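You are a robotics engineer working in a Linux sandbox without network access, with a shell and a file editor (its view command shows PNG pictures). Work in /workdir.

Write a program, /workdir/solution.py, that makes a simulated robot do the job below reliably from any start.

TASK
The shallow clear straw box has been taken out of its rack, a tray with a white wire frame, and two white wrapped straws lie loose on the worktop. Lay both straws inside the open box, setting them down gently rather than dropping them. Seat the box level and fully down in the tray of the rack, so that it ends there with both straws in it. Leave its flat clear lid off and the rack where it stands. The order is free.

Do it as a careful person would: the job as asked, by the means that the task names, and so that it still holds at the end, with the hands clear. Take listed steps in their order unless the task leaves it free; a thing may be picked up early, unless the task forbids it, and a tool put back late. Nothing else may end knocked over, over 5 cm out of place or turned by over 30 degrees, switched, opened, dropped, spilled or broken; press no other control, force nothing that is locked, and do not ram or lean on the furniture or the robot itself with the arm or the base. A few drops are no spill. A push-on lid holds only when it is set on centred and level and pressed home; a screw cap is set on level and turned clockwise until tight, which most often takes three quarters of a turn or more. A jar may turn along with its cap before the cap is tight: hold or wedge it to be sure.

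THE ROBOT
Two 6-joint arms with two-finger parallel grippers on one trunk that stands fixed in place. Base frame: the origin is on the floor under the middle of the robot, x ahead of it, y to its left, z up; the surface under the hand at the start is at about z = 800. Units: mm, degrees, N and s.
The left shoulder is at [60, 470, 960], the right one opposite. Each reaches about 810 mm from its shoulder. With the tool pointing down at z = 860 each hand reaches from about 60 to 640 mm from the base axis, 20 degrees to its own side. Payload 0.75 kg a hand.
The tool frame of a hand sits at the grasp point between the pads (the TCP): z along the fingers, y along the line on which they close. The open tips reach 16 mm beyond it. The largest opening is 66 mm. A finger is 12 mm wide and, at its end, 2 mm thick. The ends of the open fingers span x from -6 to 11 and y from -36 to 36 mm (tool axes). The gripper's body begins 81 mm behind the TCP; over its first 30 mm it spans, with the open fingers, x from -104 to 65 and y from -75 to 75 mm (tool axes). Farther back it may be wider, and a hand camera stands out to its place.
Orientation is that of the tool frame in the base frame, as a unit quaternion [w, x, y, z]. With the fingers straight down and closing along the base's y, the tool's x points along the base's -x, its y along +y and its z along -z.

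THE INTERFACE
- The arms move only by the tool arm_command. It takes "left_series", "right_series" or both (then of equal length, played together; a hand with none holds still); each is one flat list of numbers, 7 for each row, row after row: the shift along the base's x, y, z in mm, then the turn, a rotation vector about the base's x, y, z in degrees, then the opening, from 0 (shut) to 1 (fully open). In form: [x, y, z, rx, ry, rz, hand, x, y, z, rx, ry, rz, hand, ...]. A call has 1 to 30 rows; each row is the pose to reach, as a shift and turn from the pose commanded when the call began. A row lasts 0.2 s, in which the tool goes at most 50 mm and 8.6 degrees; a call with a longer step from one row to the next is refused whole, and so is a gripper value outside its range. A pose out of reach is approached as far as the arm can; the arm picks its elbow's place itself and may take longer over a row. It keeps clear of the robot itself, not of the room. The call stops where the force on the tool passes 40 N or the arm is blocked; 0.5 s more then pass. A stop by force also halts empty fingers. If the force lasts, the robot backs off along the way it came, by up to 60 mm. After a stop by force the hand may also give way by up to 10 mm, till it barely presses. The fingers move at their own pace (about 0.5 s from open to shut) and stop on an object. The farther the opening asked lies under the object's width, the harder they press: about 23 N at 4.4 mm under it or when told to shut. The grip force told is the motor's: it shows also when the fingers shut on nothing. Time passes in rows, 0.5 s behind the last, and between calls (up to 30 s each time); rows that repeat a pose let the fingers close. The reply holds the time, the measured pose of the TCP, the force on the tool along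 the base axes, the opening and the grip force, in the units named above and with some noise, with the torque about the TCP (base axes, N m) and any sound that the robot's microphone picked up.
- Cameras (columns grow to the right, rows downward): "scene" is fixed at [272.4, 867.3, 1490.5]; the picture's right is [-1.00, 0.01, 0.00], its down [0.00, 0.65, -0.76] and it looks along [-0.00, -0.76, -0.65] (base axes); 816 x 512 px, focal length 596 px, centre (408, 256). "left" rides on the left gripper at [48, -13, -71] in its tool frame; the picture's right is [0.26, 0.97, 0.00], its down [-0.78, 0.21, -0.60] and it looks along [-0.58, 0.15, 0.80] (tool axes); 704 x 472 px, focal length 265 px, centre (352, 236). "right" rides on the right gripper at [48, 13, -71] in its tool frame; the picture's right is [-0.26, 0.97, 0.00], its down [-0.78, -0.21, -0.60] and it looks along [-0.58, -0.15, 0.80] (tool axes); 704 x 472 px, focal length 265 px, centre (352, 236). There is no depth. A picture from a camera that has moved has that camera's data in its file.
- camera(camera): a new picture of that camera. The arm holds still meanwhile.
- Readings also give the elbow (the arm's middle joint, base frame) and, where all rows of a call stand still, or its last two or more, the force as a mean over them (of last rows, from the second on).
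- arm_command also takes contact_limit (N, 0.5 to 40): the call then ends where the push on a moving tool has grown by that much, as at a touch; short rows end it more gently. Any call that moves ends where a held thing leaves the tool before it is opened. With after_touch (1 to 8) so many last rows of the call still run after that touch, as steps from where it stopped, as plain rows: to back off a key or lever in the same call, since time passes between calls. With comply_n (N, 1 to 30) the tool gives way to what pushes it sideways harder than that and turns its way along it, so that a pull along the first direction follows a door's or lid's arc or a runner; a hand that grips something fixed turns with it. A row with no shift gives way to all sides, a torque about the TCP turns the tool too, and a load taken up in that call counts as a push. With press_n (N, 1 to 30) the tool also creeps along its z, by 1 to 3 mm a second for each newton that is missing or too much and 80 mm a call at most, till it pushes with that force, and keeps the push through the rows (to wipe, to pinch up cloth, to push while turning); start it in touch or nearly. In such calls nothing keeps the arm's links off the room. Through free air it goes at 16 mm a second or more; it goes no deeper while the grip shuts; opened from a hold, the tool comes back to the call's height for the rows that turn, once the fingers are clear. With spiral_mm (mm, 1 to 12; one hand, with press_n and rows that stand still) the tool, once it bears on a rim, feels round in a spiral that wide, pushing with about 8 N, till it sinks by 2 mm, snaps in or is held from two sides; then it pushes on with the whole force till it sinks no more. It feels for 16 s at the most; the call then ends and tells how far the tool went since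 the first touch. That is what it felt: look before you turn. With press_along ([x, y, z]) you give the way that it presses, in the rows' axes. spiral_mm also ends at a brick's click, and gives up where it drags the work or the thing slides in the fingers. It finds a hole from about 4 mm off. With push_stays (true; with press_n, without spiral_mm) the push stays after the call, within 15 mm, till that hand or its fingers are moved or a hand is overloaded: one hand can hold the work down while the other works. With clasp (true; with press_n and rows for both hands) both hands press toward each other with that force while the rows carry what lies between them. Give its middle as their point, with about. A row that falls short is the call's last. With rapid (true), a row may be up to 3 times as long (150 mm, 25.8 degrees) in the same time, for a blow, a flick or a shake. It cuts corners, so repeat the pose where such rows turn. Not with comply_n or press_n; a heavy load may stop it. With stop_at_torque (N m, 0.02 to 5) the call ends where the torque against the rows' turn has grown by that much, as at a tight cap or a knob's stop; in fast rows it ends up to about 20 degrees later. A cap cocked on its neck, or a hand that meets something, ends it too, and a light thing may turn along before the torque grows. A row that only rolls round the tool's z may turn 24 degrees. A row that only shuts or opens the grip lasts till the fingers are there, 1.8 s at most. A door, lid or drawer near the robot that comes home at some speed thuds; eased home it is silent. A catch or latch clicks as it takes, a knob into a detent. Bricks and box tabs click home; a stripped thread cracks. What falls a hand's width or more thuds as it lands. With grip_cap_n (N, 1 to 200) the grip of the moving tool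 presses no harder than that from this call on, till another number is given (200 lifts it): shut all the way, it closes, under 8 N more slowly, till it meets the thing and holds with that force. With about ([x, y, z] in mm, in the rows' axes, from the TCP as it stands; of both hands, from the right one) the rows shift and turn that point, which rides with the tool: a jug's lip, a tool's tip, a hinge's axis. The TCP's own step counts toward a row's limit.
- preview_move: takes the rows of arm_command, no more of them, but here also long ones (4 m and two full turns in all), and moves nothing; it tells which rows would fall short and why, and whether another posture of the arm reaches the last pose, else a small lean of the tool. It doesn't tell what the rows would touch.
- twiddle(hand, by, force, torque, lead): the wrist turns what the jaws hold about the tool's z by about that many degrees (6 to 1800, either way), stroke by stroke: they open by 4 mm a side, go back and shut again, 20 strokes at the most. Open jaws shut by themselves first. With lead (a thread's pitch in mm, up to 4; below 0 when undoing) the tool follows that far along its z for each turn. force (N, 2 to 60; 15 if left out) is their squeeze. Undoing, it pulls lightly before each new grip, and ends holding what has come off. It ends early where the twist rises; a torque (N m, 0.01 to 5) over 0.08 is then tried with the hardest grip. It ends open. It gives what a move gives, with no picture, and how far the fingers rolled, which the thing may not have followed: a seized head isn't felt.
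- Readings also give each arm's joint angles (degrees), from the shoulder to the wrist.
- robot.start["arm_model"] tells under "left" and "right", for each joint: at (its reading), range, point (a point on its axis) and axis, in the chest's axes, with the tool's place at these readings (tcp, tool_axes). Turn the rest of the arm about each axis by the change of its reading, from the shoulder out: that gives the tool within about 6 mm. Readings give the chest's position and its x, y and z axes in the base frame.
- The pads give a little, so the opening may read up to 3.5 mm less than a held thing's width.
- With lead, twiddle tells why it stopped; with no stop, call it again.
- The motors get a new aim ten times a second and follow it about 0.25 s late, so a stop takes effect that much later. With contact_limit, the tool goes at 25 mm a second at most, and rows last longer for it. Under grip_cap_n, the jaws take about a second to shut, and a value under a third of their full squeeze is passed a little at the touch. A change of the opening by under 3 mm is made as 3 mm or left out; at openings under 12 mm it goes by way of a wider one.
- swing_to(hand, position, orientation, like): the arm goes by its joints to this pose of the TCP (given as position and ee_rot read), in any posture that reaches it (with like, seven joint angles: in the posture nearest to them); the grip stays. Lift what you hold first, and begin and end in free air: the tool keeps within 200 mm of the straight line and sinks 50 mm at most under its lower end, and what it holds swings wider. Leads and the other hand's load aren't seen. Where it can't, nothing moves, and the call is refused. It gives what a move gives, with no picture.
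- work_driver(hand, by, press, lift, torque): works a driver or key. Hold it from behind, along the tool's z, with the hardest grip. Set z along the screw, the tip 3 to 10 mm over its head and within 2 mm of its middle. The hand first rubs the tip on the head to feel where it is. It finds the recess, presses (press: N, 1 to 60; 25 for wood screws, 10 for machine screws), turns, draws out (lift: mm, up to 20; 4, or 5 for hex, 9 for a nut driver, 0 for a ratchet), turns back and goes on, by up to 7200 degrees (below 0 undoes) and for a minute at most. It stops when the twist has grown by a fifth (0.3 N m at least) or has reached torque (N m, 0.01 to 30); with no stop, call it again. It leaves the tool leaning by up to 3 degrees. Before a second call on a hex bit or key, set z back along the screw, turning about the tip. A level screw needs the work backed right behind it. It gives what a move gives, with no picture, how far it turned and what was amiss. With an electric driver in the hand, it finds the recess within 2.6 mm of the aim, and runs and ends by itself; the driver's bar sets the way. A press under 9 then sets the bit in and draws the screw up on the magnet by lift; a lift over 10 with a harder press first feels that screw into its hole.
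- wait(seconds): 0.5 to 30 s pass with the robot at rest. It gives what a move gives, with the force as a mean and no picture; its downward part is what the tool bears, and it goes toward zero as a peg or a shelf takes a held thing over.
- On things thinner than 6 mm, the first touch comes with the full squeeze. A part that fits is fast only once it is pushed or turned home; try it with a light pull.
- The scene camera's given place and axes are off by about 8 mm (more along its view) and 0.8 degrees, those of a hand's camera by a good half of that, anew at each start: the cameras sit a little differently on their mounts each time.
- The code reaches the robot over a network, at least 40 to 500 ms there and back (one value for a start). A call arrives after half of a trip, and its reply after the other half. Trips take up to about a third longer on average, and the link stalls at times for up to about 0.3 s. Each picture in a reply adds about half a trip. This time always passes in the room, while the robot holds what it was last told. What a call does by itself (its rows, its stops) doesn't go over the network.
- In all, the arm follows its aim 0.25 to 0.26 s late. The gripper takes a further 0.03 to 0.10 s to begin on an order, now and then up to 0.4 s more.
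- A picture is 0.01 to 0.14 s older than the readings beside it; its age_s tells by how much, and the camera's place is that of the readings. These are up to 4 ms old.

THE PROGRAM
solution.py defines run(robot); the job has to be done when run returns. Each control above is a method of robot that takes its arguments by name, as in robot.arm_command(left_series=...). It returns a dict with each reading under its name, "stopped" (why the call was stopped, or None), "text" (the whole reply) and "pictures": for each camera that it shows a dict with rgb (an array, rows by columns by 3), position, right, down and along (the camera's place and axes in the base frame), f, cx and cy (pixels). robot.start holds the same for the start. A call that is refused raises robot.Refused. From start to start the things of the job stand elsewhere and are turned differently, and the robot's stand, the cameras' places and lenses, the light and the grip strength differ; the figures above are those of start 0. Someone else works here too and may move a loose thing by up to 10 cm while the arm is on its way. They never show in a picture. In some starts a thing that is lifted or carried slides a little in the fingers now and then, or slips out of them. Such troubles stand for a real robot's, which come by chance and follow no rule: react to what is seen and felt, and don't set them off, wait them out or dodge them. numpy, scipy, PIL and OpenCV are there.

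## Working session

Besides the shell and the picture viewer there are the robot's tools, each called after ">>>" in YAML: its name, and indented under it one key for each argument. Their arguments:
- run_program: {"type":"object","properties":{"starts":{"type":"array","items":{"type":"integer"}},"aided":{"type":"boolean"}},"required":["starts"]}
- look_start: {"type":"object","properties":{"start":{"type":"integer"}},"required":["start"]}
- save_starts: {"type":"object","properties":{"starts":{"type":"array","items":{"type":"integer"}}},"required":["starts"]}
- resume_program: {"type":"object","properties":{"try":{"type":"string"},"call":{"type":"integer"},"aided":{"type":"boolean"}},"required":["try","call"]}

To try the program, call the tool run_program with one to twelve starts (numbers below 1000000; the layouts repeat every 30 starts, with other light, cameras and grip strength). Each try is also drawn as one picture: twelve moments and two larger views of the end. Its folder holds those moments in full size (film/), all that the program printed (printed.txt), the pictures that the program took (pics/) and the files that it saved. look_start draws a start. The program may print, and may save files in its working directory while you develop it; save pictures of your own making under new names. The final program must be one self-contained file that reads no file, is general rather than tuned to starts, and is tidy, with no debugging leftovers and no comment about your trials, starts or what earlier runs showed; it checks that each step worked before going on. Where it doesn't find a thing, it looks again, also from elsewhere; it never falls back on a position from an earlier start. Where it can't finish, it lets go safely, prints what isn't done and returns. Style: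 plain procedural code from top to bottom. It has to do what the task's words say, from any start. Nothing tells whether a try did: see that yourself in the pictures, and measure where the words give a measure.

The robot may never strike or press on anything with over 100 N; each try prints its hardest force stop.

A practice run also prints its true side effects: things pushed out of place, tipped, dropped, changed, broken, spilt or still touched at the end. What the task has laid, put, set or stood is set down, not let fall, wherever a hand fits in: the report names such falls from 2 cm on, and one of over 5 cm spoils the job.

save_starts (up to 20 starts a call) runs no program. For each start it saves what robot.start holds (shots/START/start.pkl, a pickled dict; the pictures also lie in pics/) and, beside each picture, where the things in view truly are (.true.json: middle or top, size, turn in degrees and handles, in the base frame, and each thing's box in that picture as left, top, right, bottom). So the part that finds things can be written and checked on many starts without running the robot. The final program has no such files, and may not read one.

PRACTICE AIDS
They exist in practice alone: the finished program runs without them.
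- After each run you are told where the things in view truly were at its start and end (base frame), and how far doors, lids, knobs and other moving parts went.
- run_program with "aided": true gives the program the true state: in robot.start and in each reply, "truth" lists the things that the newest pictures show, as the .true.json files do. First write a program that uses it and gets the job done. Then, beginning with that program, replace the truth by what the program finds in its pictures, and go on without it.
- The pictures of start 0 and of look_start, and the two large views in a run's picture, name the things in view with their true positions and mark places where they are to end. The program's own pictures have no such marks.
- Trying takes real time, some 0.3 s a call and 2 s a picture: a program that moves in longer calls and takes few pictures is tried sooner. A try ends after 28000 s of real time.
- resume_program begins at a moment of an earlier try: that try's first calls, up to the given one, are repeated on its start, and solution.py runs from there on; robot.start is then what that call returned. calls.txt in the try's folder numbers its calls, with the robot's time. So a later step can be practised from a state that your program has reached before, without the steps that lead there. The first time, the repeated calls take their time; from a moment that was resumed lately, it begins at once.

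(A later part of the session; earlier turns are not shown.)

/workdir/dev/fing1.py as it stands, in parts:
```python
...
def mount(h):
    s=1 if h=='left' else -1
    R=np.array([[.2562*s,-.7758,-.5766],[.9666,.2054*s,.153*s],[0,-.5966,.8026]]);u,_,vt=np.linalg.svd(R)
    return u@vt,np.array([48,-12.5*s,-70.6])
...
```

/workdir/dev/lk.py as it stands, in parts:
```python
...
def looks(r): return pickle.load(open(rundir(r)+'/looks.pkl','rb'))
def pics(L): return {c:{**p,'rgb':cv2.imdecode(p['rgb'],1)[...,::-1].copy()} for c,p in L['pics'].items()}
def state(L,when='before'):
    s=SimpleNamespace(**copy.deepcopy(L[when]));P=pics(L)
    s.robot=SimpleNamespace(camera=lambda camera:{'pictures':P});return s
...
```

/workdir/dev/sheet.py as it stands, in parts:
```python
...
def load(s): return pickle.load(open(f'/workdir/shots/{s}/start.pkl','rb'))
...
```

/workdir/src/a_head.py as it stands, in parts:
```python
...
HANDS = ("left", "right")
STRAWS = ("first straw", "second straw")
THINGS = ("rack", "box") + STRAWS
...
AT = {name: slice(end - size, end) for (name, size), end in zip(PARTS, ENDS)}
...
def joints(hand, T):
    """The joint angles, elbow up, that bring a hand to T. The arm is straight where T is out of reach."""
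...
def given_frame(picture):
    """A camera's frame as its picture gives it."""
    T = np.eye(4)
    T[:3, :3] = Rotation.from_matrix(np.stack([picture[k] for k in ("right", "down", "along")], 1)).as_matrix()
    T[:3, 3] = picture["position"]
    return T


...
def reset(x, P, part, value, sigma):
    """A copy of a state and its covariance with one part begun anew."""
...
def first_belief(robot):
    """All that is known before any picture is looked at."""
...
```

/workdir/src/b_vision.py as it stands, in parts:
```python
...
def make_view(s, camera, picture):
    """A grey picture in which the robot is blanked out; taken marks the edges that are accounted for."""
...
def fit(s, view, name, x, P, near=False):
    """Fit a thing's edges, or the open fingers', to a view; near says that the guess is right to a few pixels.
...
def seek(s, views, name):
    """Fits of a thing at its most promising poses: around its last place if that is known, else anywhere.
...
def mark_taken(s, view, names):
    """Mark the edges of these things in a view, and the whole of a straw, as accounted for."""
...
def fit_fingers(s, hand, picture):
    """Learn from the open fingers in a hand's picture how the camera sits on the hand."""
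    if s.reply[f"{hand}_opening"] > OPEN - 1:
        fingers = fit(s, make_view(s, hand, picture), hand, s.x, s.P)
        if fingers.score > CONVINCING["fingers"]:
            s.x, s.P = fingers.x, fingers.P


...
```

View /workdir/dev/v.png

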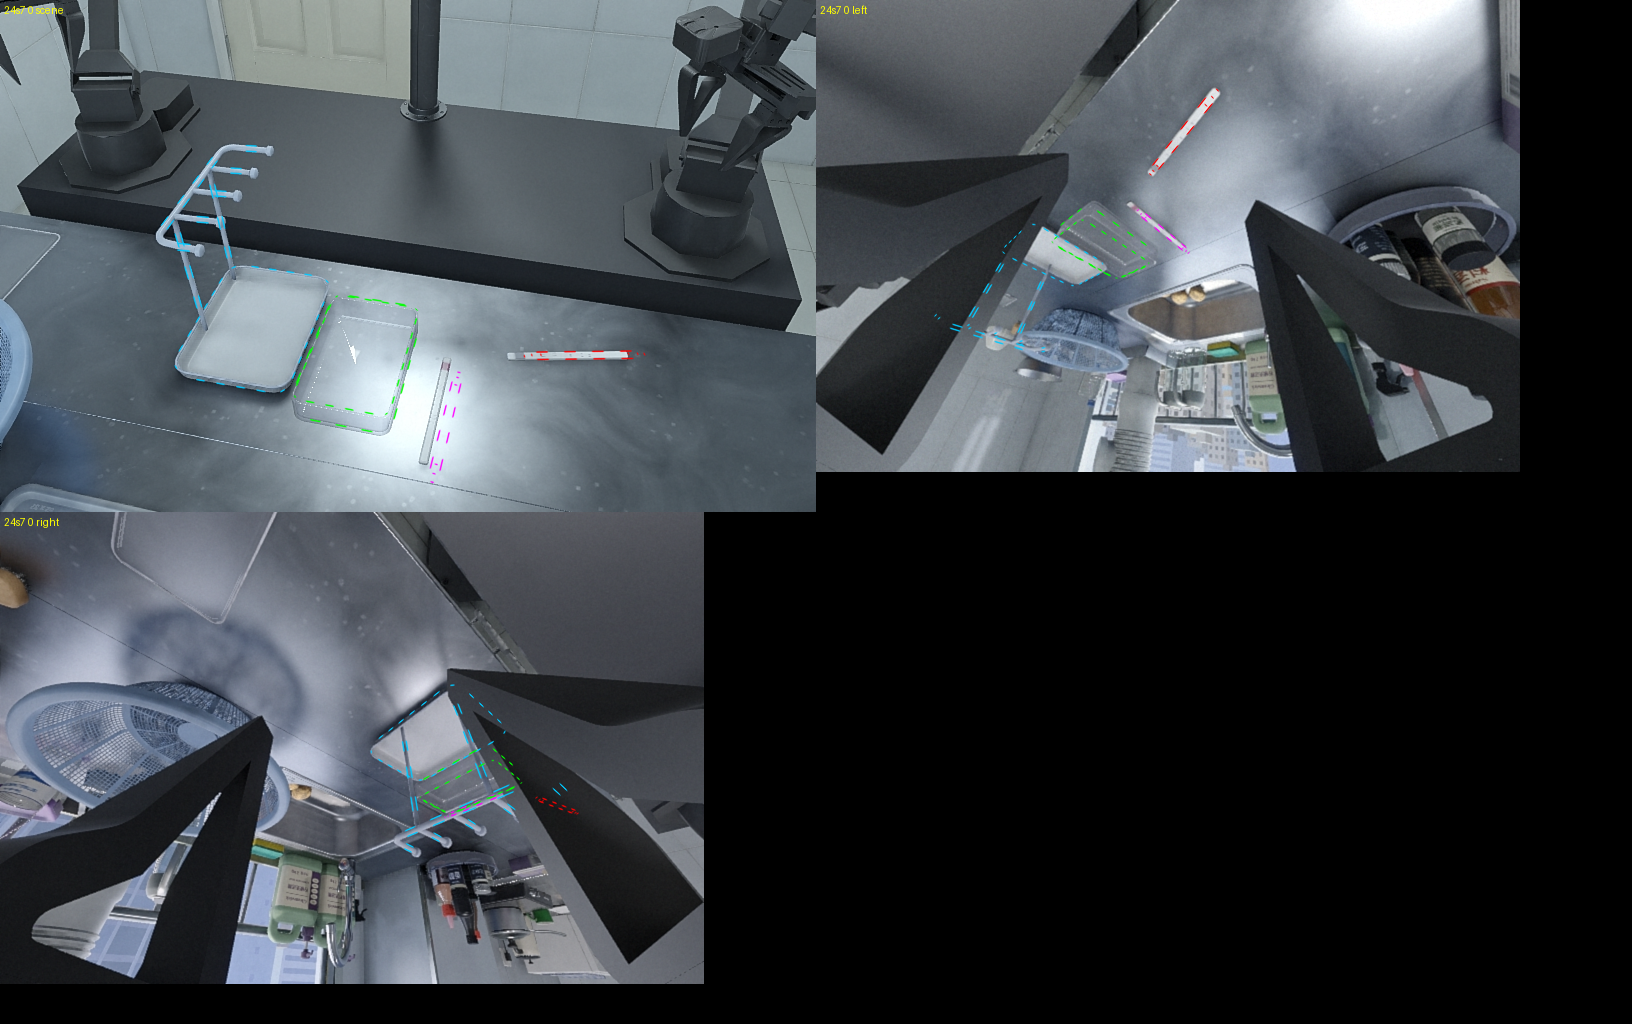

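```bash
cd /workdir && export OMP_NUM_THREADS=1 OPENBLAS_NUM_THREADS=1; sed -n '23,85p' runs/024_start7/trace.txt | grep -v "jaws\|rack  " | cut -c1-170; python dev/lk.py -fbox 24s7:7ls,5ls
```

```text
#14 fingers l 30 -> 30.0 0.1 [315.8 300.2 861.9 -77.4  -0.2  -0.1]
#15 move l [318.2 301.2 842.7 -76.9  -0.1   0. ] err [ 0.1  0.7  0.4 -0.3  0.  -0. ]  F [-3.8, 3.3, 2.1] op 30.0 0.1 t 44.4
#16 move l [318.2 301.2 823.8 -76.9  -0.1   0. ] err [-0.6 -1.3 -0.8 -0.3 -0.1 -0.1]  F [-1.6, -0.4, 2.3] op 30.0 0.0 t 46.4
#17 move l [318.2 301.2 815.7 -76.9  -0.1   0. ] err [ 1.4 -0.3  3.   0.3 -0.3  0.1] touch F [1.2, -0.6, 9.1] op 30.4 0.5 t 48.3
#18 move l [318.2 301.2 812.7 -76.9  -0.1   0. ] err [ 2.2 -1.   5.3  0.2 -0.8  0.6] touch F [-4.3, 2.7, 12.9] op 30.0 0.6 t 50.3
#20 fingers l 18.1 -> 18.2 0.1 [320.7 300.  818.5 -76.5  -1.1   0.5]
#22 fingers l 17.3 -> 17.5 0.1 [321.2 300.  818.8 -76.5  -0.8   0.9]
#24 fingers l 17.3 -> 17.5 0.2 [321.3 299.8 819.  -76.5  -1.1   0.9]
#26 fingers l 17.3 -> 17.5 0.1 [321.2 299.9 819.1 -76.5  -1.1   0.9]
#27 pinch 10.10 -> 10.3 0.1 [321.2 299.9 819.1 -76.5  -1.1   0.9]
#28 fingers l 18.3 -> 18.2 0.2 [321.2 299.9 819.1 -76.5  -1.1   0.9]
#29 move l [321.2 299.9 880.  -76.5  -1.1   0.9] err [ 0.2  2.  -3.1  0.4  0.7 -0.1]  F [5.0, -2.9, -3.6] op 18.2 0.1 t 64.3
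#30 move l [ 230.  400. 1090.  -55.  -15.    0.] err [ 4.2  0.8  3.7  1.3 -0.4  0.2]  F [2.3, -0.4, -1.4] op 18.2 0.1 t 68.2
#31 fingers l 66.0 -> 66.1 0.1 [ 234.2  400.8 1093.8  -53.7  -15.4    0.2]
#32 move r [ 230. -400. 1090.   55.  -15.    0.] err [-1.5  0.4  0.3 -0.2 -0.2 -0.2]  F [0.3, 1.5, 2.0] op 66.1 0.0 t 71.7
#35 LOOK 3 ['scene', 'left', 'right'] hunt ['rack', 'box', 'first straw', 'second straw'] 7.6s
     box    s-r [398.8  24.4 800.5  89.8  -0.2   0.1]  t91/1.0 75 38 4 49 10 -18 -5 -12 -11 ERR [ -1.2 -15.7   0.5  -0.2   0. ]
     first  sl- [294.4 353.6 799.5  13.    0.   -0.1]  t0/1.0 78 78 72 73 73 73 ERR [  3.4 -14.4   0.5   0.    0. ]
     second -l- [432.1 148.3 800.1  89.   -0.1  -0.2]  t30/1.0 2 2 10 34 34 34 34 25 26 ERR [-1.9  2.3  0.1 -1.   0. ]
CHOOSE first straw ('2.5', 'left', array([  0. ,  -3. ,  15.7, -90. ,  -0. ,   0. ]), array([398.9,  38.4, 804.6,  69.8,  -0.2,   0.2])) 1.1s
#36 move l [293.6 375.5 945.4 -77.   -0.1  -0. ] err [-3.2  0.3  2.6 -1.   0.1  0.3]  F [-4.1, 0.3, -3.1] op 66.1 0.0 t 83.9
#38 LOOK 4 ['left', 'scene'] hunt ['first straw'] 1.5s
     box    sl- [398.7  24.8 800.5  89.8  -0.3   0.1]  t90/1.0 ERR [ -1.3 -15.3   0.5  -0.2   0. ]
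     first  sl- [294.1 353.6 799.2  12.9   0.   -0. ]  t80/1.0 54 54 53 68 68 64 ERR [  3.1 -14.4   0.2  -0.1   0. ]
     second -l- [431.6 147.  800.3  89.   -0.1  -0.2]  t27/1.0 ERR [-2.4  1.   0.3 -1.   0. ]
#39 move l [294.7 350.6 859.9 -77.1  -0.   -0. ] err [-2.6  0.1  0.1 -0.3 -0.2  0.3]  F [-1.1, 1.2, 0.7] op 66.1 0.0 t 88.2
#41 LOOK 5 ['left', 'scene'] hunt ['first straw'] 2.0s
     box    sl- [398.5  24.6 800.4  89.8  -0.2   0.1]  t106/1.0 ERR [ -1.4 -15.4   0.4  -0.2   0. ]
     first  sl- [294.4 353.4 799.3  12.9  -0.   -0.1]  t66/0.8 37 37 35 54 53 48 ERR [  3.4 -14.6   0.3  -0.1   0. ]
     second -l- [435.9 138.6 800.1  89.2  -0.1  -0.4]  t-14/1.0 40 36 36 37 37 18 ERR [ 1.9 -7.4  0.1 -0.8  0. ]
#42 fingers l 30 -> 30.0 0.0 [291.7 350.8 861.7 -77.4  -0.7   0.3]
#43 move l [295.1 350.5 842.  -77.1  -0.1   0. ] err [-2.3 -0.2 -0.   0.   0.3 -0.5]  F [0.1, 0.3, 0.5] op 30.0 0.2 t 93.5
#44 move l [295.1 350.5 842.  -77.1  -0.1   0. ] err [ 1.3  0.6 -0.1 -0.1 -0.3  0.2]  F [-4.0, 1.2, 1.9] op 30.0 0.0 t 95.3
#45 move l [295.1 350.5 823.1 -77.1  -0.1   0. ] err [ 0.2 -1.6  0.4 -0.1 -0.2  0.3]  F [-0.6, -0.9, 1.1] op 30.0 0.1 t 97.3
#46 move l [295.1 350.5 815.  -77.1  -0.1   0. ] err [-0.  -0.3  1.8 -0.  -0.1  0.1] touch F [-10.1, 4.3, 6.3] op 30.0 0.7 t 99.5
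#47 move l [295.1 350.5 813.2 -77.1  -0.1   0. ] err [ 0.3 -0.2  3.4 -0.2 -0.4 -0.1] touch F [-5.2, 2.1, 14.2] op 30.4 1.4 t 101.2
#49 fingers l 18.1 -> 18.2 0.0 [295.5 350.3 816.8 -77.2  -0.4  -0.1]
#50 pinch 10.90 -> 11.0 3.2 [295.5 350.3 816.8 -77.2  -0.4  -0.1]
#51 move l [295.5 350.3 836.8 -77.2  -0.4  -0.1] err [-0.8  1.7 -3.2  0.2  0.6 -0.7]  F [-0.1, 0.2, -7.7] op 11.0 2.8 t 106.5
#52 move l [401.7  37.4 866.  -20.2  -0.2   0.1] err [ -3.7  -1.3 -10.9   0.6  -0.9   1. ]  F [-10.2, 15.6, -3.0] op 11.0 3.1 t 112.4
#53 move l [401.7  37.4 866.  -20.2  -0.2   0.1] err [ 1.1 -1.9  2.1  0.5 -0.4 -0.3]  F [8.6, -11.7, 4.3] op 11.0 2.6 t 114.3
#54 move l [401.7  37.4 866.  -20.2  -0.2   0.1] err [-0.9  0.8 -1.  -0.3  0.3  0.2]  F [-7.7, 10.9, -2.2] op 11.0 2.5 t 116.1
   REALIGN left [-0.3  0.1  0.   0.4  0.7  1.9  0.5 -0.3  0.5 -0.  -0.   0.1 -0.   0.   0. ]
#56 LOOK 6 ['left', 'scene'] hunt ['box'] 3.6s
     box    --- [399.1  23.8 800.3  89.9  -0.2   0.1]  t-4/0.5 35 24 20 t4/0.5 21 24 24 ERR [-2.8 -8.3  0.3  2.9  0. ]
     first  --- [387.9  25.4 845.   67.1  -2.5  -1.4] left t1/0.4 t6/0.3 ERR [ 14.8 -13.7  -2.   -2.9   4. ]
     second sl- [436.5 141.1 800.5  89.3  -0.   -0.2]  t9/1.0 9 18 18 16 t34/1.0 ERR [ 2.4 -4.9  0.5 -0.7  0. ]
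#57 move l [401.8  36.8 866.2 -20.1  -0.2  -0. ] err [-0.1  1.8 -6.   0.1  0.8  0.3]  F [-7.4, 8.0, -3.9] op 11.0 3.1 t 121.9
#58 move l [401.8  36.8 866.2 -20.1  -0.2  -0. ] err [ 0.8 -0.8 -1.8  0.1 -0.1  0.1]  F [-3.9, 6.0, -4.7] op 11.0 2.5 t 123.7
#60 LOOK 7 ['left', 'scene'] hunt [] 0.4s
     box    --- [399.1  23.5 800.3  89.8  -0.2   0.1]  t-1/0.5 ERR [-2.9 -8.6  0.3  2.8  0. ]
     first  --- [400.   38.1 846.3  70.   -0.1   0.1] left t9/0.4 ERR [ 15.  -10.9  -3.7  -3.    6. ]
     second sl- [435.7 140.9 800.6  89.4   0.   -0.1]  t34/1.0 ERR [ 1.7 -5.1  0.6 -0.6  0. ]
```

View /workdir/dev/v.png

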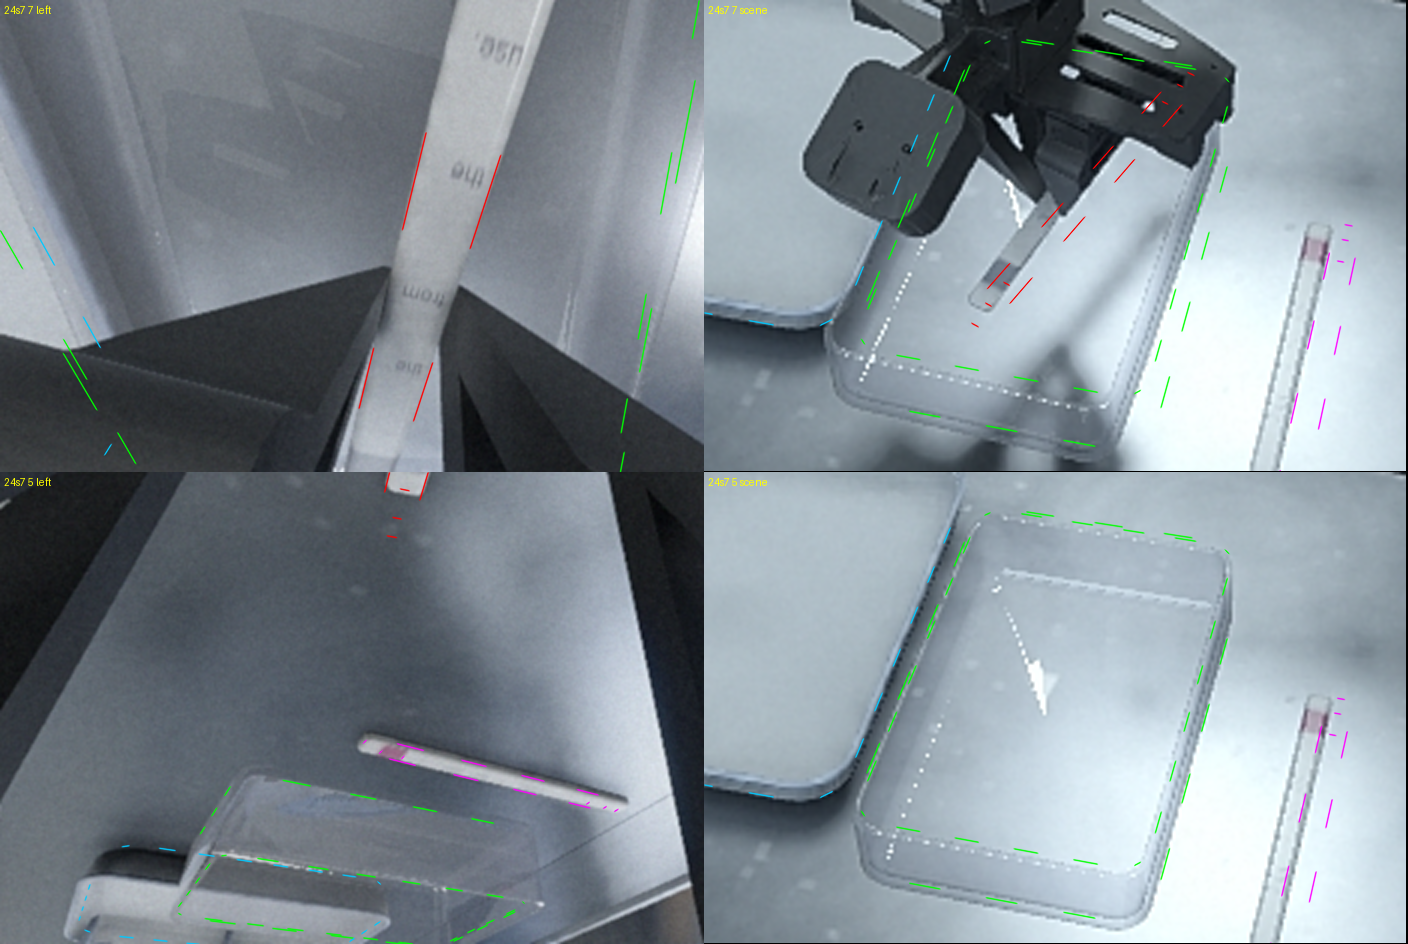

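```bash
cd /workdir && export OMP_NUM_THREADS=1 OPENBLAS_NUM_THREADS=1; cat > /tmp/a.py <<'E'
import sys; sys.path.insert(0,'/workdir/dev')
from lk import *
LL=looks('24s7');L=LL[0];P=pics(L)
def prep():
    s=state(L);st=pickle.load(open('/workdir/shots/7/start.pkl','rb'));s0=first_belief(SimpleNamespace(start=st))
    s.first_P=s0.first_P
    for c in HANDS: s.q[c]=joints(c,given_frame(P[c])@inv(s.mount[c]));fit_fingers(s,c,P[c])
    return s,{c:make_view(s,c,P[c]) for c in P}
T={'rack':[361,-114,800,91,0,0],'box':[400,40,800,90,0,0],STRAWS[0]:[317,299,800,13,0,0],STRAWS[1]:[434,146,800,90,0,0]}
def show(s,t,c): print('%-28s'%t,s.x[AT[c]][:9],'sd',np.sqrt(np.diag(s.P)[AT[c]])[:9])
s,V=prep()
for n in THINGS: s.x,s.P=reset(s.x,s.P,n,T[n],[.5,.5,.3,.4,.2,.2]);s.known.add(n)
for c in ('scene','left','right'):
    for n in (THINGS if c!='left' else (STRAWS+('box','rack'))):
        f=fit(s,V[c],n,s.x,s.P);s.x,s.P=f.x,f.P;show(s,'%s %s %.0f'%(c,n,f.score),c)
print('---- as run')
s,V=prep()
f=max(seek(s,[V['scene']],'rack'),key=lambda f:f.score);s.x,s.P=f.x,f.P;s.known.add('rack');show(s,'scene rack %.0f'%f.score,'scene');print(s.x[AT['rack']])
for c in HANDS:
    f=fit(s,V[c],'rack',s.x,s.P);s.x,s.P=f.x,f.P;show(s,'%s rack %.0f'%(c,f.score),c);print(s.x[AT['rack']],np.sqrt(np.diag(s.P)[AT['rack']]))
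f=max(seek(s,[V['scene']],STRAWS[0]),key=lambda f:f.score);s.x,s.P=f.x,f.P;print(f.score,s.x[AT[STRAWS[0]]])
f=fit(s,V['left'],STRAWS[0],s.x,s.P);s.x,s.P=f.x,f.P;show(s,'left straw %.0f'%f.score,'left');print(s.x[AT[STRAWS[0]]])
E
python /tmp/a.py
```

```text
scene rack 187               [ 6.   0.6 -8.2 -0.2  0.1  0. ] sd [3.8 3.2 1.6 0.3 0.2 0.2]
scene box 45                 [ 4.7  0.3 -7.4 -0.3  0.1  0.1] sd [3.1 2.8 1.3 0.2 0.2 0.2]
scene first straw 50         [ 5.1  0.8 -6.9 -0.2  0.1  0.1] sd [2.9 2.7 1.  0.1 0.2 0.2]
scene second straw 25        [ 6.1 -0.1 -6.4 -0.3  0.   0. ] sd [2.7 2.7 1.  0.1 0.2 0.2]
left first straw 41          [ 0.3  0.2 -0.  -0.8  1.7  1.6  1.2 -1.8  0.8] sd [0.9 0.5 0.6 0.5 0.7 1.1 4.6 4.1 2.6]
left second straw 45         [ 0.   0.4 -0.1 -0.9  2.   0.8  4.1 -0.8  1.4] sd [0.8 0.5 0.6 0.4 0.6 0.8 3.5 3.9 2.6]
left box 64                  [-0.   0.4 -0.  -1.4  1.9  0.6  4.9  3.   1.4] sd [0.8 0.4 0.5 0.4 0.6 0.8 3.1 3.3 2.5]
left rack 63                 [ 0.1  0.3  0.  -1.3  1.9  1.   4.7  1.4  0.9] sd [0.8 0.4 0.5 0.3 0.6 0.8 2.8 2.7 2.4]
right rack 81                [ 2.3 -0.  -0.  -7.8 -0.4  1.4 -3.3  5.5  0.1] sd [0.6 0.3 0.5 0.3 0.5 0.7 2.9 2.9 2.4]
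right box 40                 [ 2.3 -0.   0.  -7.7 -0.5  1.1 -3.3  3.5  0.2] sd [0.5 0.3 0.5 0.3 0.5 0.5 2.8 2.4 2.2]
right first straw 0          [ 2.3 -0.   0.  -7.7 -0.5  1.1 -3.3  3.5  0.2] sd [0.5 0.3 0.5 0.3 0.5 0.5 2.8 2.4 2.2]
right second straw 13        [ 2.3 -0.   0.  -7.6 -0.5  1.1 -3.3  3.2  0.2] sd [0.5 0.3 0.5 0.3 0.5 0.5 2.8 2.3 2.2]
---- as run
scene rack 181               [ 0.  -1.9 -4.2 -0.   0.   0.1] sd [6.9 5.7 6.6 0.4 0.4 0.3]
[ 356.9 -121.7  800.    90.7    0.1    0. ]
left rack 53                 [ 0.5  0.1 -0.1 -0.6  0.6  1.3 -2.8  0.5  0.4] sd [0.9 0.5 0.6 0.4 0.7 1.  4.4 4.3 2.6]
[ 376.9 -132.3  800.    90.9    0.2   -0.2] [7.2 4.4 0.5 0.4 0.3 0.3]
right rack 76                [ 3.   0.1 -0.1 -8.4 -0.8  2.6 -1.1 -4.   0.4] sd [0.7 0.4 0.5 0.4 0.6 0.8 4.3 3.7 2.5]
[ 368.7 -127.8  800.    90.3    0.2   -0.2] [4.3 3.3 0.5 0.4 0.3 0.3]
39.30896491344053 [329.  287.3 800.   12.8  -0.   -0.1]
left straw 30                [ 0.5  0.3 -0.1 -0.6  0.7  2.  -3.7  5.6  0.9] sd [0.9 0.5 0.6 0.4 0.6 0.9 4.1 3.8 2.5]
[328.  285.6 800.1  13.1  -0.   -0.2]
```

```bash
cd /workdir && export OMP_NUM_THREADS=1 OPENBLAS_NUM_THREADS=1; cat > dev/hv.py <<'E'
import sys; sys.path.insert(0,'/workdir/dev')
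from lk import *
for r in sys.argv[1:]:
    for i,L in enumerate(looks(r)):
        held=[n for n,h in L['before']['held'].items() if h in HANDS]
        if not held: continue
        s=state(L,'after');P=pics(L);n=held[0];base='rack' if n=='box' else 'box';out=[]
        for c in L['cameras']:
            v=make_view(s,c,P[c])
            for m in (base,n):
                mark_taken(s,v,() if m in STRAWS else s.known-{m});f=fit(s,v,m,s.x,s.P);out.append('%s:%s %.0f/%.1f'%(c[0],m[:3],f.score,f.share))
        tl=[t.get('tilt') for t in L['truth'] if t['name']==('clear straw box' if n=='box' else 'wrapped straw') and t['centre'][2]>828]
        print(r,i,'  '.join(out),'tilt',tl[:1])
E
python dev/hv.py 23s15 24s0 24s19 24s22 24s7 24s2 24s3; python dev/lk.py 24s0:3l,8l 24s19:3l 24s22:3l
```

```text
23s15 3 l:box -0/0.1  l:fir 11/0.5  s:box 45/0.7  s:fir 17/0.4 tilt [1]
23s15 4 l:box -1/0.2  l:fir 4/0.4  s:box 41/0.7  s:fir 19/0.4 tilt [1]
23s15 12 r:box 42/0.4  r:sec 5/0.4  s:box 11/0.5  s:sec 0/0.4 tilt [1]
23s15 17 r:rac 11/0.1  r:box 1/0.0  l:rac 72/0.5  l:box 40/0.5  s:rac 156/0.7  s:box 23/0.4 tilt [0]
24s0 3 l:box 14/0.1  l:fir 14/0.3  s:box 81/0.6  s:fir 20/0.4 tilt [0]
24s0 8 l:box 11/0.1  l:sec 0/0.2  s:box 89/0.7  s:sec 10/0.4 tilt [0]
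24s0 13 l:rac 0/0.0  l:box 2/0.1  r:rac 98/0.4  r:box 24/0.2  s:rac 187/1.0  s:box 86/0.6 tilt [0]
24s19 3 l:box 31/0.2  l:fir 5/0.4  s:box 20/0.7  s:fir 13/0.4 tilt [1]
24s19 8 l:box 34/0.3  l:sec 5/0.4  s:box 30/0.7  s:sec 7/0.4 tilt [1]
24s19 13 r:rac -1/0.1  r:box 1/0.1  l:rac -25/0.9  l:box 5/0.4  s:rac -16/0.8  s:box 23/0.5 tilt [4]
24s19 14 r:rac -2/0.1  r:box 3/0.1  l:rac -20/0.8  l:box 36/0.5  s:rac -18/0.8  s:box 29/0.6 tilt [4]
24s19 35 r:rac 8/0.1  r:box 2/0.1  l:rac 70/0.8  l:box 16/0.4  s:rac 116/0.7  s:box 74/0.7 tilt [0]
24s22 3 l:box 42/0.4  l:fir 9/0.3  s:box 83/0.6  s:fir 27/0.5 tilt [1]
24s22 8 l:box 19/0.2  l:sec 8/0.2  s:box 70/0.5  s:sec 13/0.4 tilt [0]
24s22 13 l:rac 0/0.0  l:box 3/0.0  r:rac 61/0.6  r:box 82/0.7  s:rac 100/0.7  s:box 25/0.2 tilt [1]
24s22 21 r:rac 16/0.1  r:box 0/0.0  l:rac 86/0.6  l:box 79/0.7  s:rac 65/0.4  s:box 28/0.4 tilt [2]
24s22 22 r:rac 7/0.0  r:box 0/0.0  l:rac 84/0.6  l:box 80/0.7  s:rac 66/0.4  s:box 16/0.3 tilt [1]
24s7 6 l:box 1/0.1  l:fir 2/0.3  s:box -1/0.6  s:fir 7/0.4 tilt [4]
24s7 7 l:box -1/0.1  l:fir 2/0.3  s:box -2/0.5  s:fir 7/0.4 tilt [6]
24s7 11 l:box -7/0.2  l:sec -5/0.4  s:box 45/0.6  s:sec 2/0.4 tilt [1]
24s7 16 l:box 6/0.1  l:fir -4/0.5  s:box 13/0.6  s:fir -2/0.4 tilt [5]
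24s7 27 l:rac -2/0.0  l:box -0/0.0  r:rac 77/0.5  r:box 52/0.5  s:rac 138/0.7  s:box 7/0.3 tilt [3]
24s3 3 l:box 12/0.1  l:fir -8/0.4  s:box 67/0.6  s:fir 10/0.4 tilt [0]
```

View /workdir/dev/v.png

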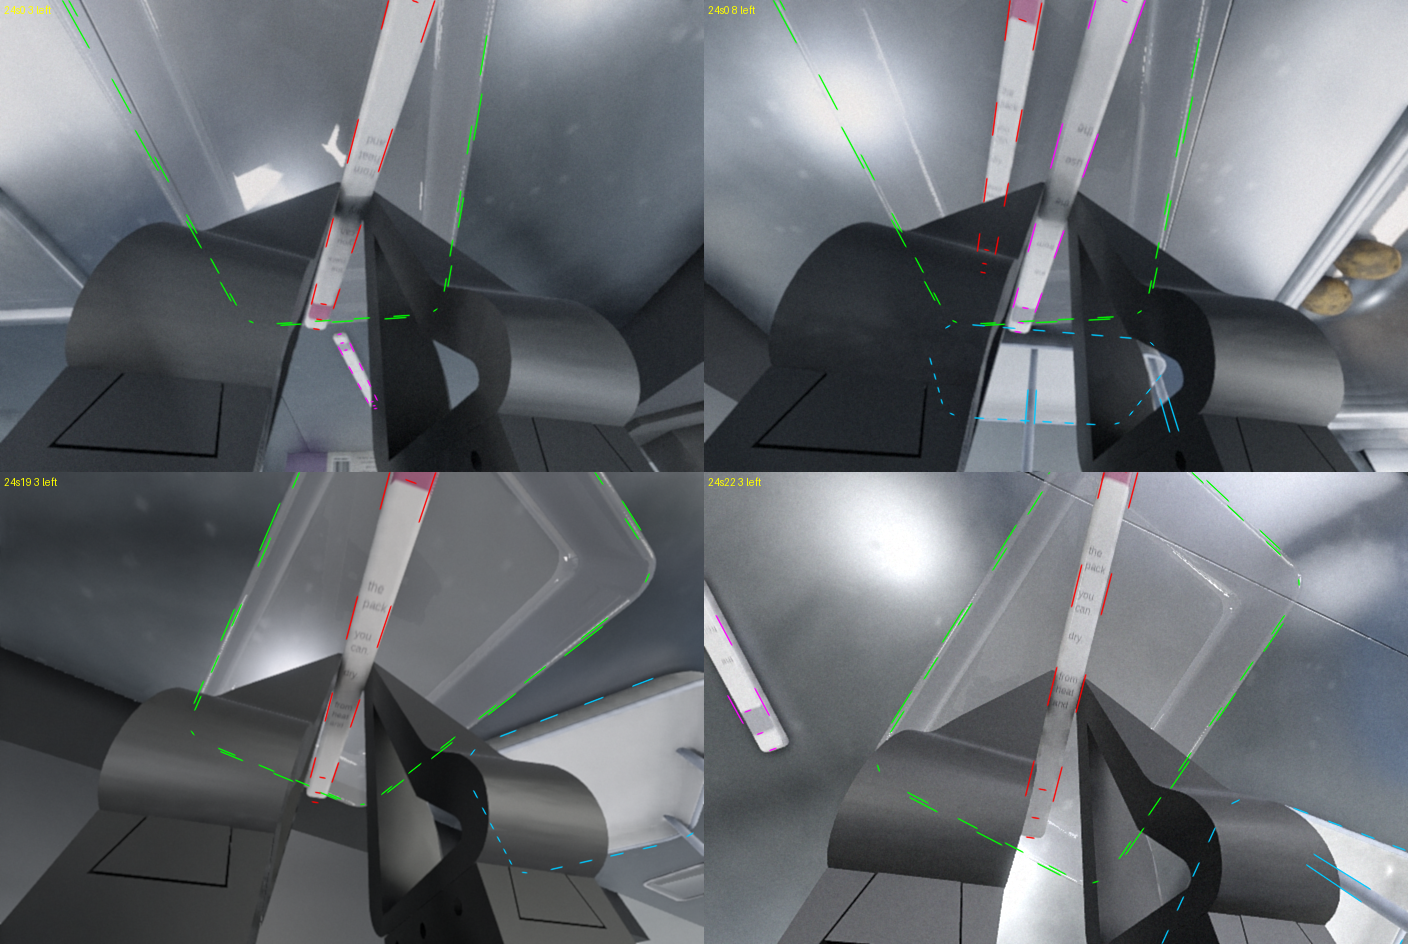

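```bash
cd /workdir && wc -l src/*.py && cat src/a_head.py && cat dev/build.sh
```

```text
  240 src/a_head.py
  358 src/b_vision.py
  215 src/c_plan.py
  154 src/d_move.py
  225 src/e_job.py
 1192 total
"""Lay two straws in the clear box and seat the box in the tray of its rack.

One Kalman filter holds the errors of the cameras and the arms together with the poses of the things.
Edge models of the things, fitted to the pictures, keep it up to date, and each move is planned from it.
Units are mm, degrees and N. A pose is (x, y, z, yaw, pitch, roll). A hand's frame is the tool frame
turned over, so that its z points up when the fingers point down; a thing's frame lies under its middle.
"""
from types import SimpleNamespace

import cv2
import numpy as np
from numpy.linalg import inv, norm
from scipy import ndimage
from scipy.spatial.transform import Rotation

HANDS = ("left", "right")
STRAWS = ("first straw", "second straw")
THINGS = ("rack", "box") + STRAWS

TABLE = 800.0
WORKTOP = np.array([[225.0, -400.0], [570.0, 500.0]])   # the free strip between the front edge and the sink
TRAY_FLOOR, BOX_FLOOR = 4.0, 4.0
OPEN = 66.0
TIP = 15.7                                              # reach of the fingertips beyond the TCP

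SHOULDER = {"left": np.array([60.0, 470.0, 960.0]), "right": np.array([60.0, -470.0, 960.0])}
UPPER_ARM, FOREARM, HAND = 305.9, 300.0, 199.7

# The rack's wires: two posts, the top bar and five pegs, which point to the open side (x).
WIRES = ([((-69, y, 4), (-69, y, 200)) for y in (-15, 85)] + [((-69, -65, 201), (-69, 137, 201))]
         + [((-69, y, 201), (0, y, 202)) for y in (-65, -15, 36, 85, 137)])

# Half width, half length and height of the outline by which a thing is sought.
OUTLINE = {"rack": (77.5, 100.5, 18.0), "box": (58.6, 87.7, 39.1), "straw": (5.6, 78.8, 4.2)}

# Where each part of the filter's state lies. An arm has six joint offsets and a shift of its base;
# its wobble is what these don't explain at the present posture.
PARTS = [("scene", 6)] + [(name, 6) for name in THINGS]
PARTS += [(f"{hand} {part}", size) for hand in HANDS
          for part, size in (("joints", 6), ("base", 3), ("wobble", 6), ("mount", 6))]
ENDS = np.cumsum([size for _, size in PARTS])
AT = {name: slice(end - size, end) for (name, size), end in zip(PARTS, ENDS)}
AT.update({hand: slice(AT[f"{hand} joints"].start, AT[f"{hand} wobble"].stop) for hand in HANDS})
WOBBLE = np.array([1.0, 1.0, 1.0, 0.15, 0.2, 0.2])


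class Setback(Exception):
    """A step did not work out."""


# ---------------------------------------------------------------- geometry

def frame(pose):
    """The 4 x 4 transforms of poses."""
    pose = np.asarray(pose, float)
    angles = np.radians(np.moveaxis(pose[..., 3:], -1, 0))
    (ca, cb, cc), (sa, sb, sc) = np.cos(angles), np.sin(angles)
    T = np.zeros(pose.shape[:-1] + (4, 4))
    T[..., 0, 0], T[..., 0, 1], T[..., 0, 2] = ca * cb, ca * sb * sc - sa * cc, ca * sb * cc + sa * sc
    T[..., 1, 0], T[..., 1, 1], T[..., 1, 2] = sa * cb, sa * sb * sc + ca * cc, sa * sb * cc - ca * sc
    T[..., 2, 0], T[..., 2, 1], T[..., 2, 2] = -sb, cb * sc, cb * cc
    T[..., :3, 3], T[..., 3, 3] = pose[..., :3], 1
    return T


def pose_of(T):
    """The poses of transforms."""
    angles = [np.arctan2(T[..., 1, 0], T[..., 0, 0]), -np.arcsin(np.clip(T[..., 2, 0], -1, 1)),
              np.arctan2(T[..., 2, 1], T[..., 2, 2])]
    return np.concatenate([T[..., :3, 3], np.degrees(np.stack(angles, -1))], -1)


def poses(*columns):
    """Poses from six columns, each a number or an array."""
    return np.stack(np.broadcast_arrays(*columns), -1).astype(float)


def carry(T, points):
    """Points (n x 3) carried by transforms."""
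    return points @ np.swapaxes(T[..., :3, :3], -1, -2) + T[..., None, :3, 3]


def wrap(angle, period=360):
    return (angle + period / 2) % period - period / 2


def corners(low, high):
    return np.array([[x, y, z] for x in (low[0], high[0]) for y in (low[1], high[1]) for z in (low[2], high[2])], float)


def kind(name):
    return name.split()[-1]


FLIP = frame([0, 0, 0, 0, 180, 0])


def links(hand, q):
    """The frames of upper arm, forearm and hand at the joint angles q."""
    q = np.moveaxis(q, -1, 0)
    upper = frame(poses(*SHOULDER[hand], q[0], q[1], 0))
    fore = upper @ frame(poses(0, 0, UPPER_ARM, 0, q[2], 0))
    return upper, fore, fore @ frame(poses(0, 0, FOREARM, q[3], q[4], 0)) @ frame(poses(0, 0, HAND, q[5], 180, 0))


def joints(hand, T):
    """The joint angles, elbow up, that bring a hand to T. The arm is straight where T is out of reach."""
    x, y, z = np.moveaxis(T[..., :3, 3] + HAND * T[..., :3, 2] - SHOULDER[hand], -1, 0)
    span = np.sqrt(x * x + y * y + z * z)
    rise = np.arccos(np.clip((UPPER_ARM**2 + span**2 - FOREARM**2) / (2 * UPPER_ARM * span), -1, 1))
    bend = np.arccos(np.clip((span**2 - UPPER_ARM**2 - FOREARM**2) / (2 * UPPER_ARM * FOREARM), -1, 1))
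    waist, lift, elbow = np.degrees([np.arctan2(y, x), np.arctan2(np.hypot(x, y), z) - rise, bend])
    M = np.swapaxes(frame(poses(0, 0, 0, waist, lift + elbow, 0)), -1, -2) @ T @ FLIP
    wrist = np.degrees([np.arctan2(M[..., 1, 2], M[..., 0, 2]), np.arccos(np.clip(M[..., 2, 2], -1, 1)),
                        np.arctan2(M[..., 2, 1], -M[..., 2, 0])])
    return poses(waist, lift, elbow, *wrist)


def arm_shapes(opening):
    """An arm as rounded boxes: the link (upper arm, forearm, hand), two corners and a radius. The fingertips come last."""
    half = opening / 2
    return [(0, (0, 0, 0), (0, 0, UPPER_ARM), 35), (1, (0, 0, 0), (0, 0, FOREARM), 30),
            (2, (0, 0, 130), (0, 0, 195), 37), (2, (-23, -66, 90), (23, 66, 98), 10),
            (2, (20, -15, 100), (100, 15, 135), 10), (2, (-56, -18, 70), (-30, 18, 85), 10),
            (2, (-16, half + 8, 32), (18, half + 24, 80), 6), (2, (-16, -half - 24, 32), (18, -half - 8, 80), 6),
            (2, (-12, half, -TIP), (8, half + 7, 25), 0), (2, (-12, -half - 7, -TIP), (8, -half, 25), 0)]


# ---------------------------------------------------------------- the belief

def read_frame(reply, hand):
    """A hand's frame as the motors read it."""
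    w, x, y, z = reply[f"{hand}_ee_rot"]
    T = np.eye(4)
    T[:3, :3], T[:3, 3] = Rotation.from_quat([x, y, z, w]).as_matrix(), reply[f"{hand}_position"]
    return T @ FLIP


def given_frame(picture):
    """A camera's frame as its picture gives it."""
    T = np.eye(4)
    T[:3, :3] = Rotation.from_matrix(np.stack([picture[k] for k in ("right", "down", "along")], 1)).as_matrix()
    T[:3, 3] = picture["position"]
    return T


def hand_frame(x, hand, q):
    """Where a hand truly is under the state x, when its joints read q."""
    T = links(hand, q + x[..., AT[f"{hand} joints"]])[2] @ frame(x[..., AT[f"{hand} wobble"]])
    T[..., :3, 3] += x[..., AT[f"{hand} base"]]
    return T


def joints_for(s, hand, pose):
    """What the joints have to read for a hand to be truly at these poses."""
    T = frame(pose) @ inv(frame(s.x[AT[f"{hand} wobble"]]))
    T[..., :3, 3] -= s.x[AT[f"{hand} base"]]
    return joints(hand, T) - s.x[AT[f"{hand} joints"]]


def place(s, name, x=None):
    """The frame of a hand or a thing. The state of a held thing is its pose in the hand."""
    x = s.x if x is None else x
    if name in HANDS:
        return hand_frame(x, name, s.q[name])
    T = frame(x[..., AT[name]])
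    return place(s, s.held[name], x) @ T if name in s.held else T


def camera_frame(s, camera, x):
    if camera == "scene":
        return s.mount[camera] @ frame(x[..., AT["scene"]])
    return place(s, camera, x) @ s.mount[camera] @ frame(x[..., AT[f"{camera} mount"]])


def slopes(function, x):
    """The Jacobian of a function of the state."""
    return (function(x + 1e-3 * np.eye(len(x))) - function(x)).T / 1e-3


def observe(s, misfit, sigma):
    """Take in the knowledge that a function of the state is zero, within sigma."""
    H = slopes(misfit, s.x)
    gain = s.P @ H.T @ inv(H @ s.P @ H.T + np.diag(np.square(sigma)))
    s.x, s.P = s.x - gain @ misfit(s.x), s.P - gain @ H @ s.P


def reset(x, P, part, value, sigma):
    """A copy of a state and its covariance with one part begun anew."""
    x, P = x.copy(), P.copy()
    x[AT[part]] = value
    P[AT[part]], P[:, AT[part]] = 0, 0
    P[AT[part], AT[part]] = np.diag(np.square(sigma))
    return x, P


def doubt(s, part, sigma):
    s.P[AT[part], AT[part]] += np.diag(np.square(sigma))


def hold(s, name, holder):
    """From now on the thing rides with this hand or with the box; with None it lies by itself."""
    def relative(x):
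        return (inv(place(s, holder, x)) if holder else np.eye(4)) @ place(s, name, x)

    pose = pose_of(relative(s.x))
    change = np.eye(len(s.x))
    change[AT[name]] = slopes(lambda x: wrap(pose_of(relative(x)) - pose), s.x)
    s.x[AT[name]], s.P = pose, change @ s.P @ change.T + 1e-6 * np.eye(len(s.x))
    s.held.pop(name, None)
    if holder:
        s.held[name] = holder


def within(s, name, outer):
    """A thing's pose in the frame of another."""
    return pose_of(inv(place(s, outer)) @ place(s, name))


def first_belief(robot):
    """All that is known before any picture is looked at."""
    start = robot.start
    s = SimpleNamespace(robot=robot, reply=start, x=np.zeros(ENDS[-1]), P=np.eye(ENDS[-1]), held={}, known=set(),
                        handled=set(), origin=None, stopovers=0, q={}, command={}, trim={}, opening={}, random=np.random.default_rng(0),
                        mount={"scene": given_frame(start["pictures"]["scene"])})
    doubt(s, "scene", [7, 7, 10, 0, 0, 0])
    s.P[3:6, 3:6] *= 0.5**2
    for hand in HANDS:
        T = read_frame(start, hand)
        s.q[hand] = s.command[hand] = joints(hand, T)
        s.trim[hand], s.opening[hand] = np.zeros((2, 6)), OPEN
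        s.mount[hand] = inv(T) @ given_frame(start["pictures"][hand])
        for part, sigma in (("joints", [1.5, 0.7, 0.7, 4, 2, 4]), ("base", [6, 6, 3]), ("wobble", WOBBLE),
                            ("mount", [3, 3, 6, 0.3, 0.3, 0.3])):
            s.x, s.P = reset(s.x, s.P, f"{hand} {part}", 0, sigma)
        observe(s, lambda x: place(s, hand, x)[..., :3, 3] - T[:3, 3], [4, 4, 2])
    s.first_P = s.P.copy()
    return s


#!/bin/bash
cd /workdir
cat src/a_head.py src/b_vision.py src/c_plan.py src/d_move.py src/e_job.py > dev/clean.py
if [ "$1" = dev ]; then cat dev/clean.py dev/hooks.py > solution.py; else cp dev/clean.py solution.py; fi
python -m py_compile solution.py && wc -l solution.py
```

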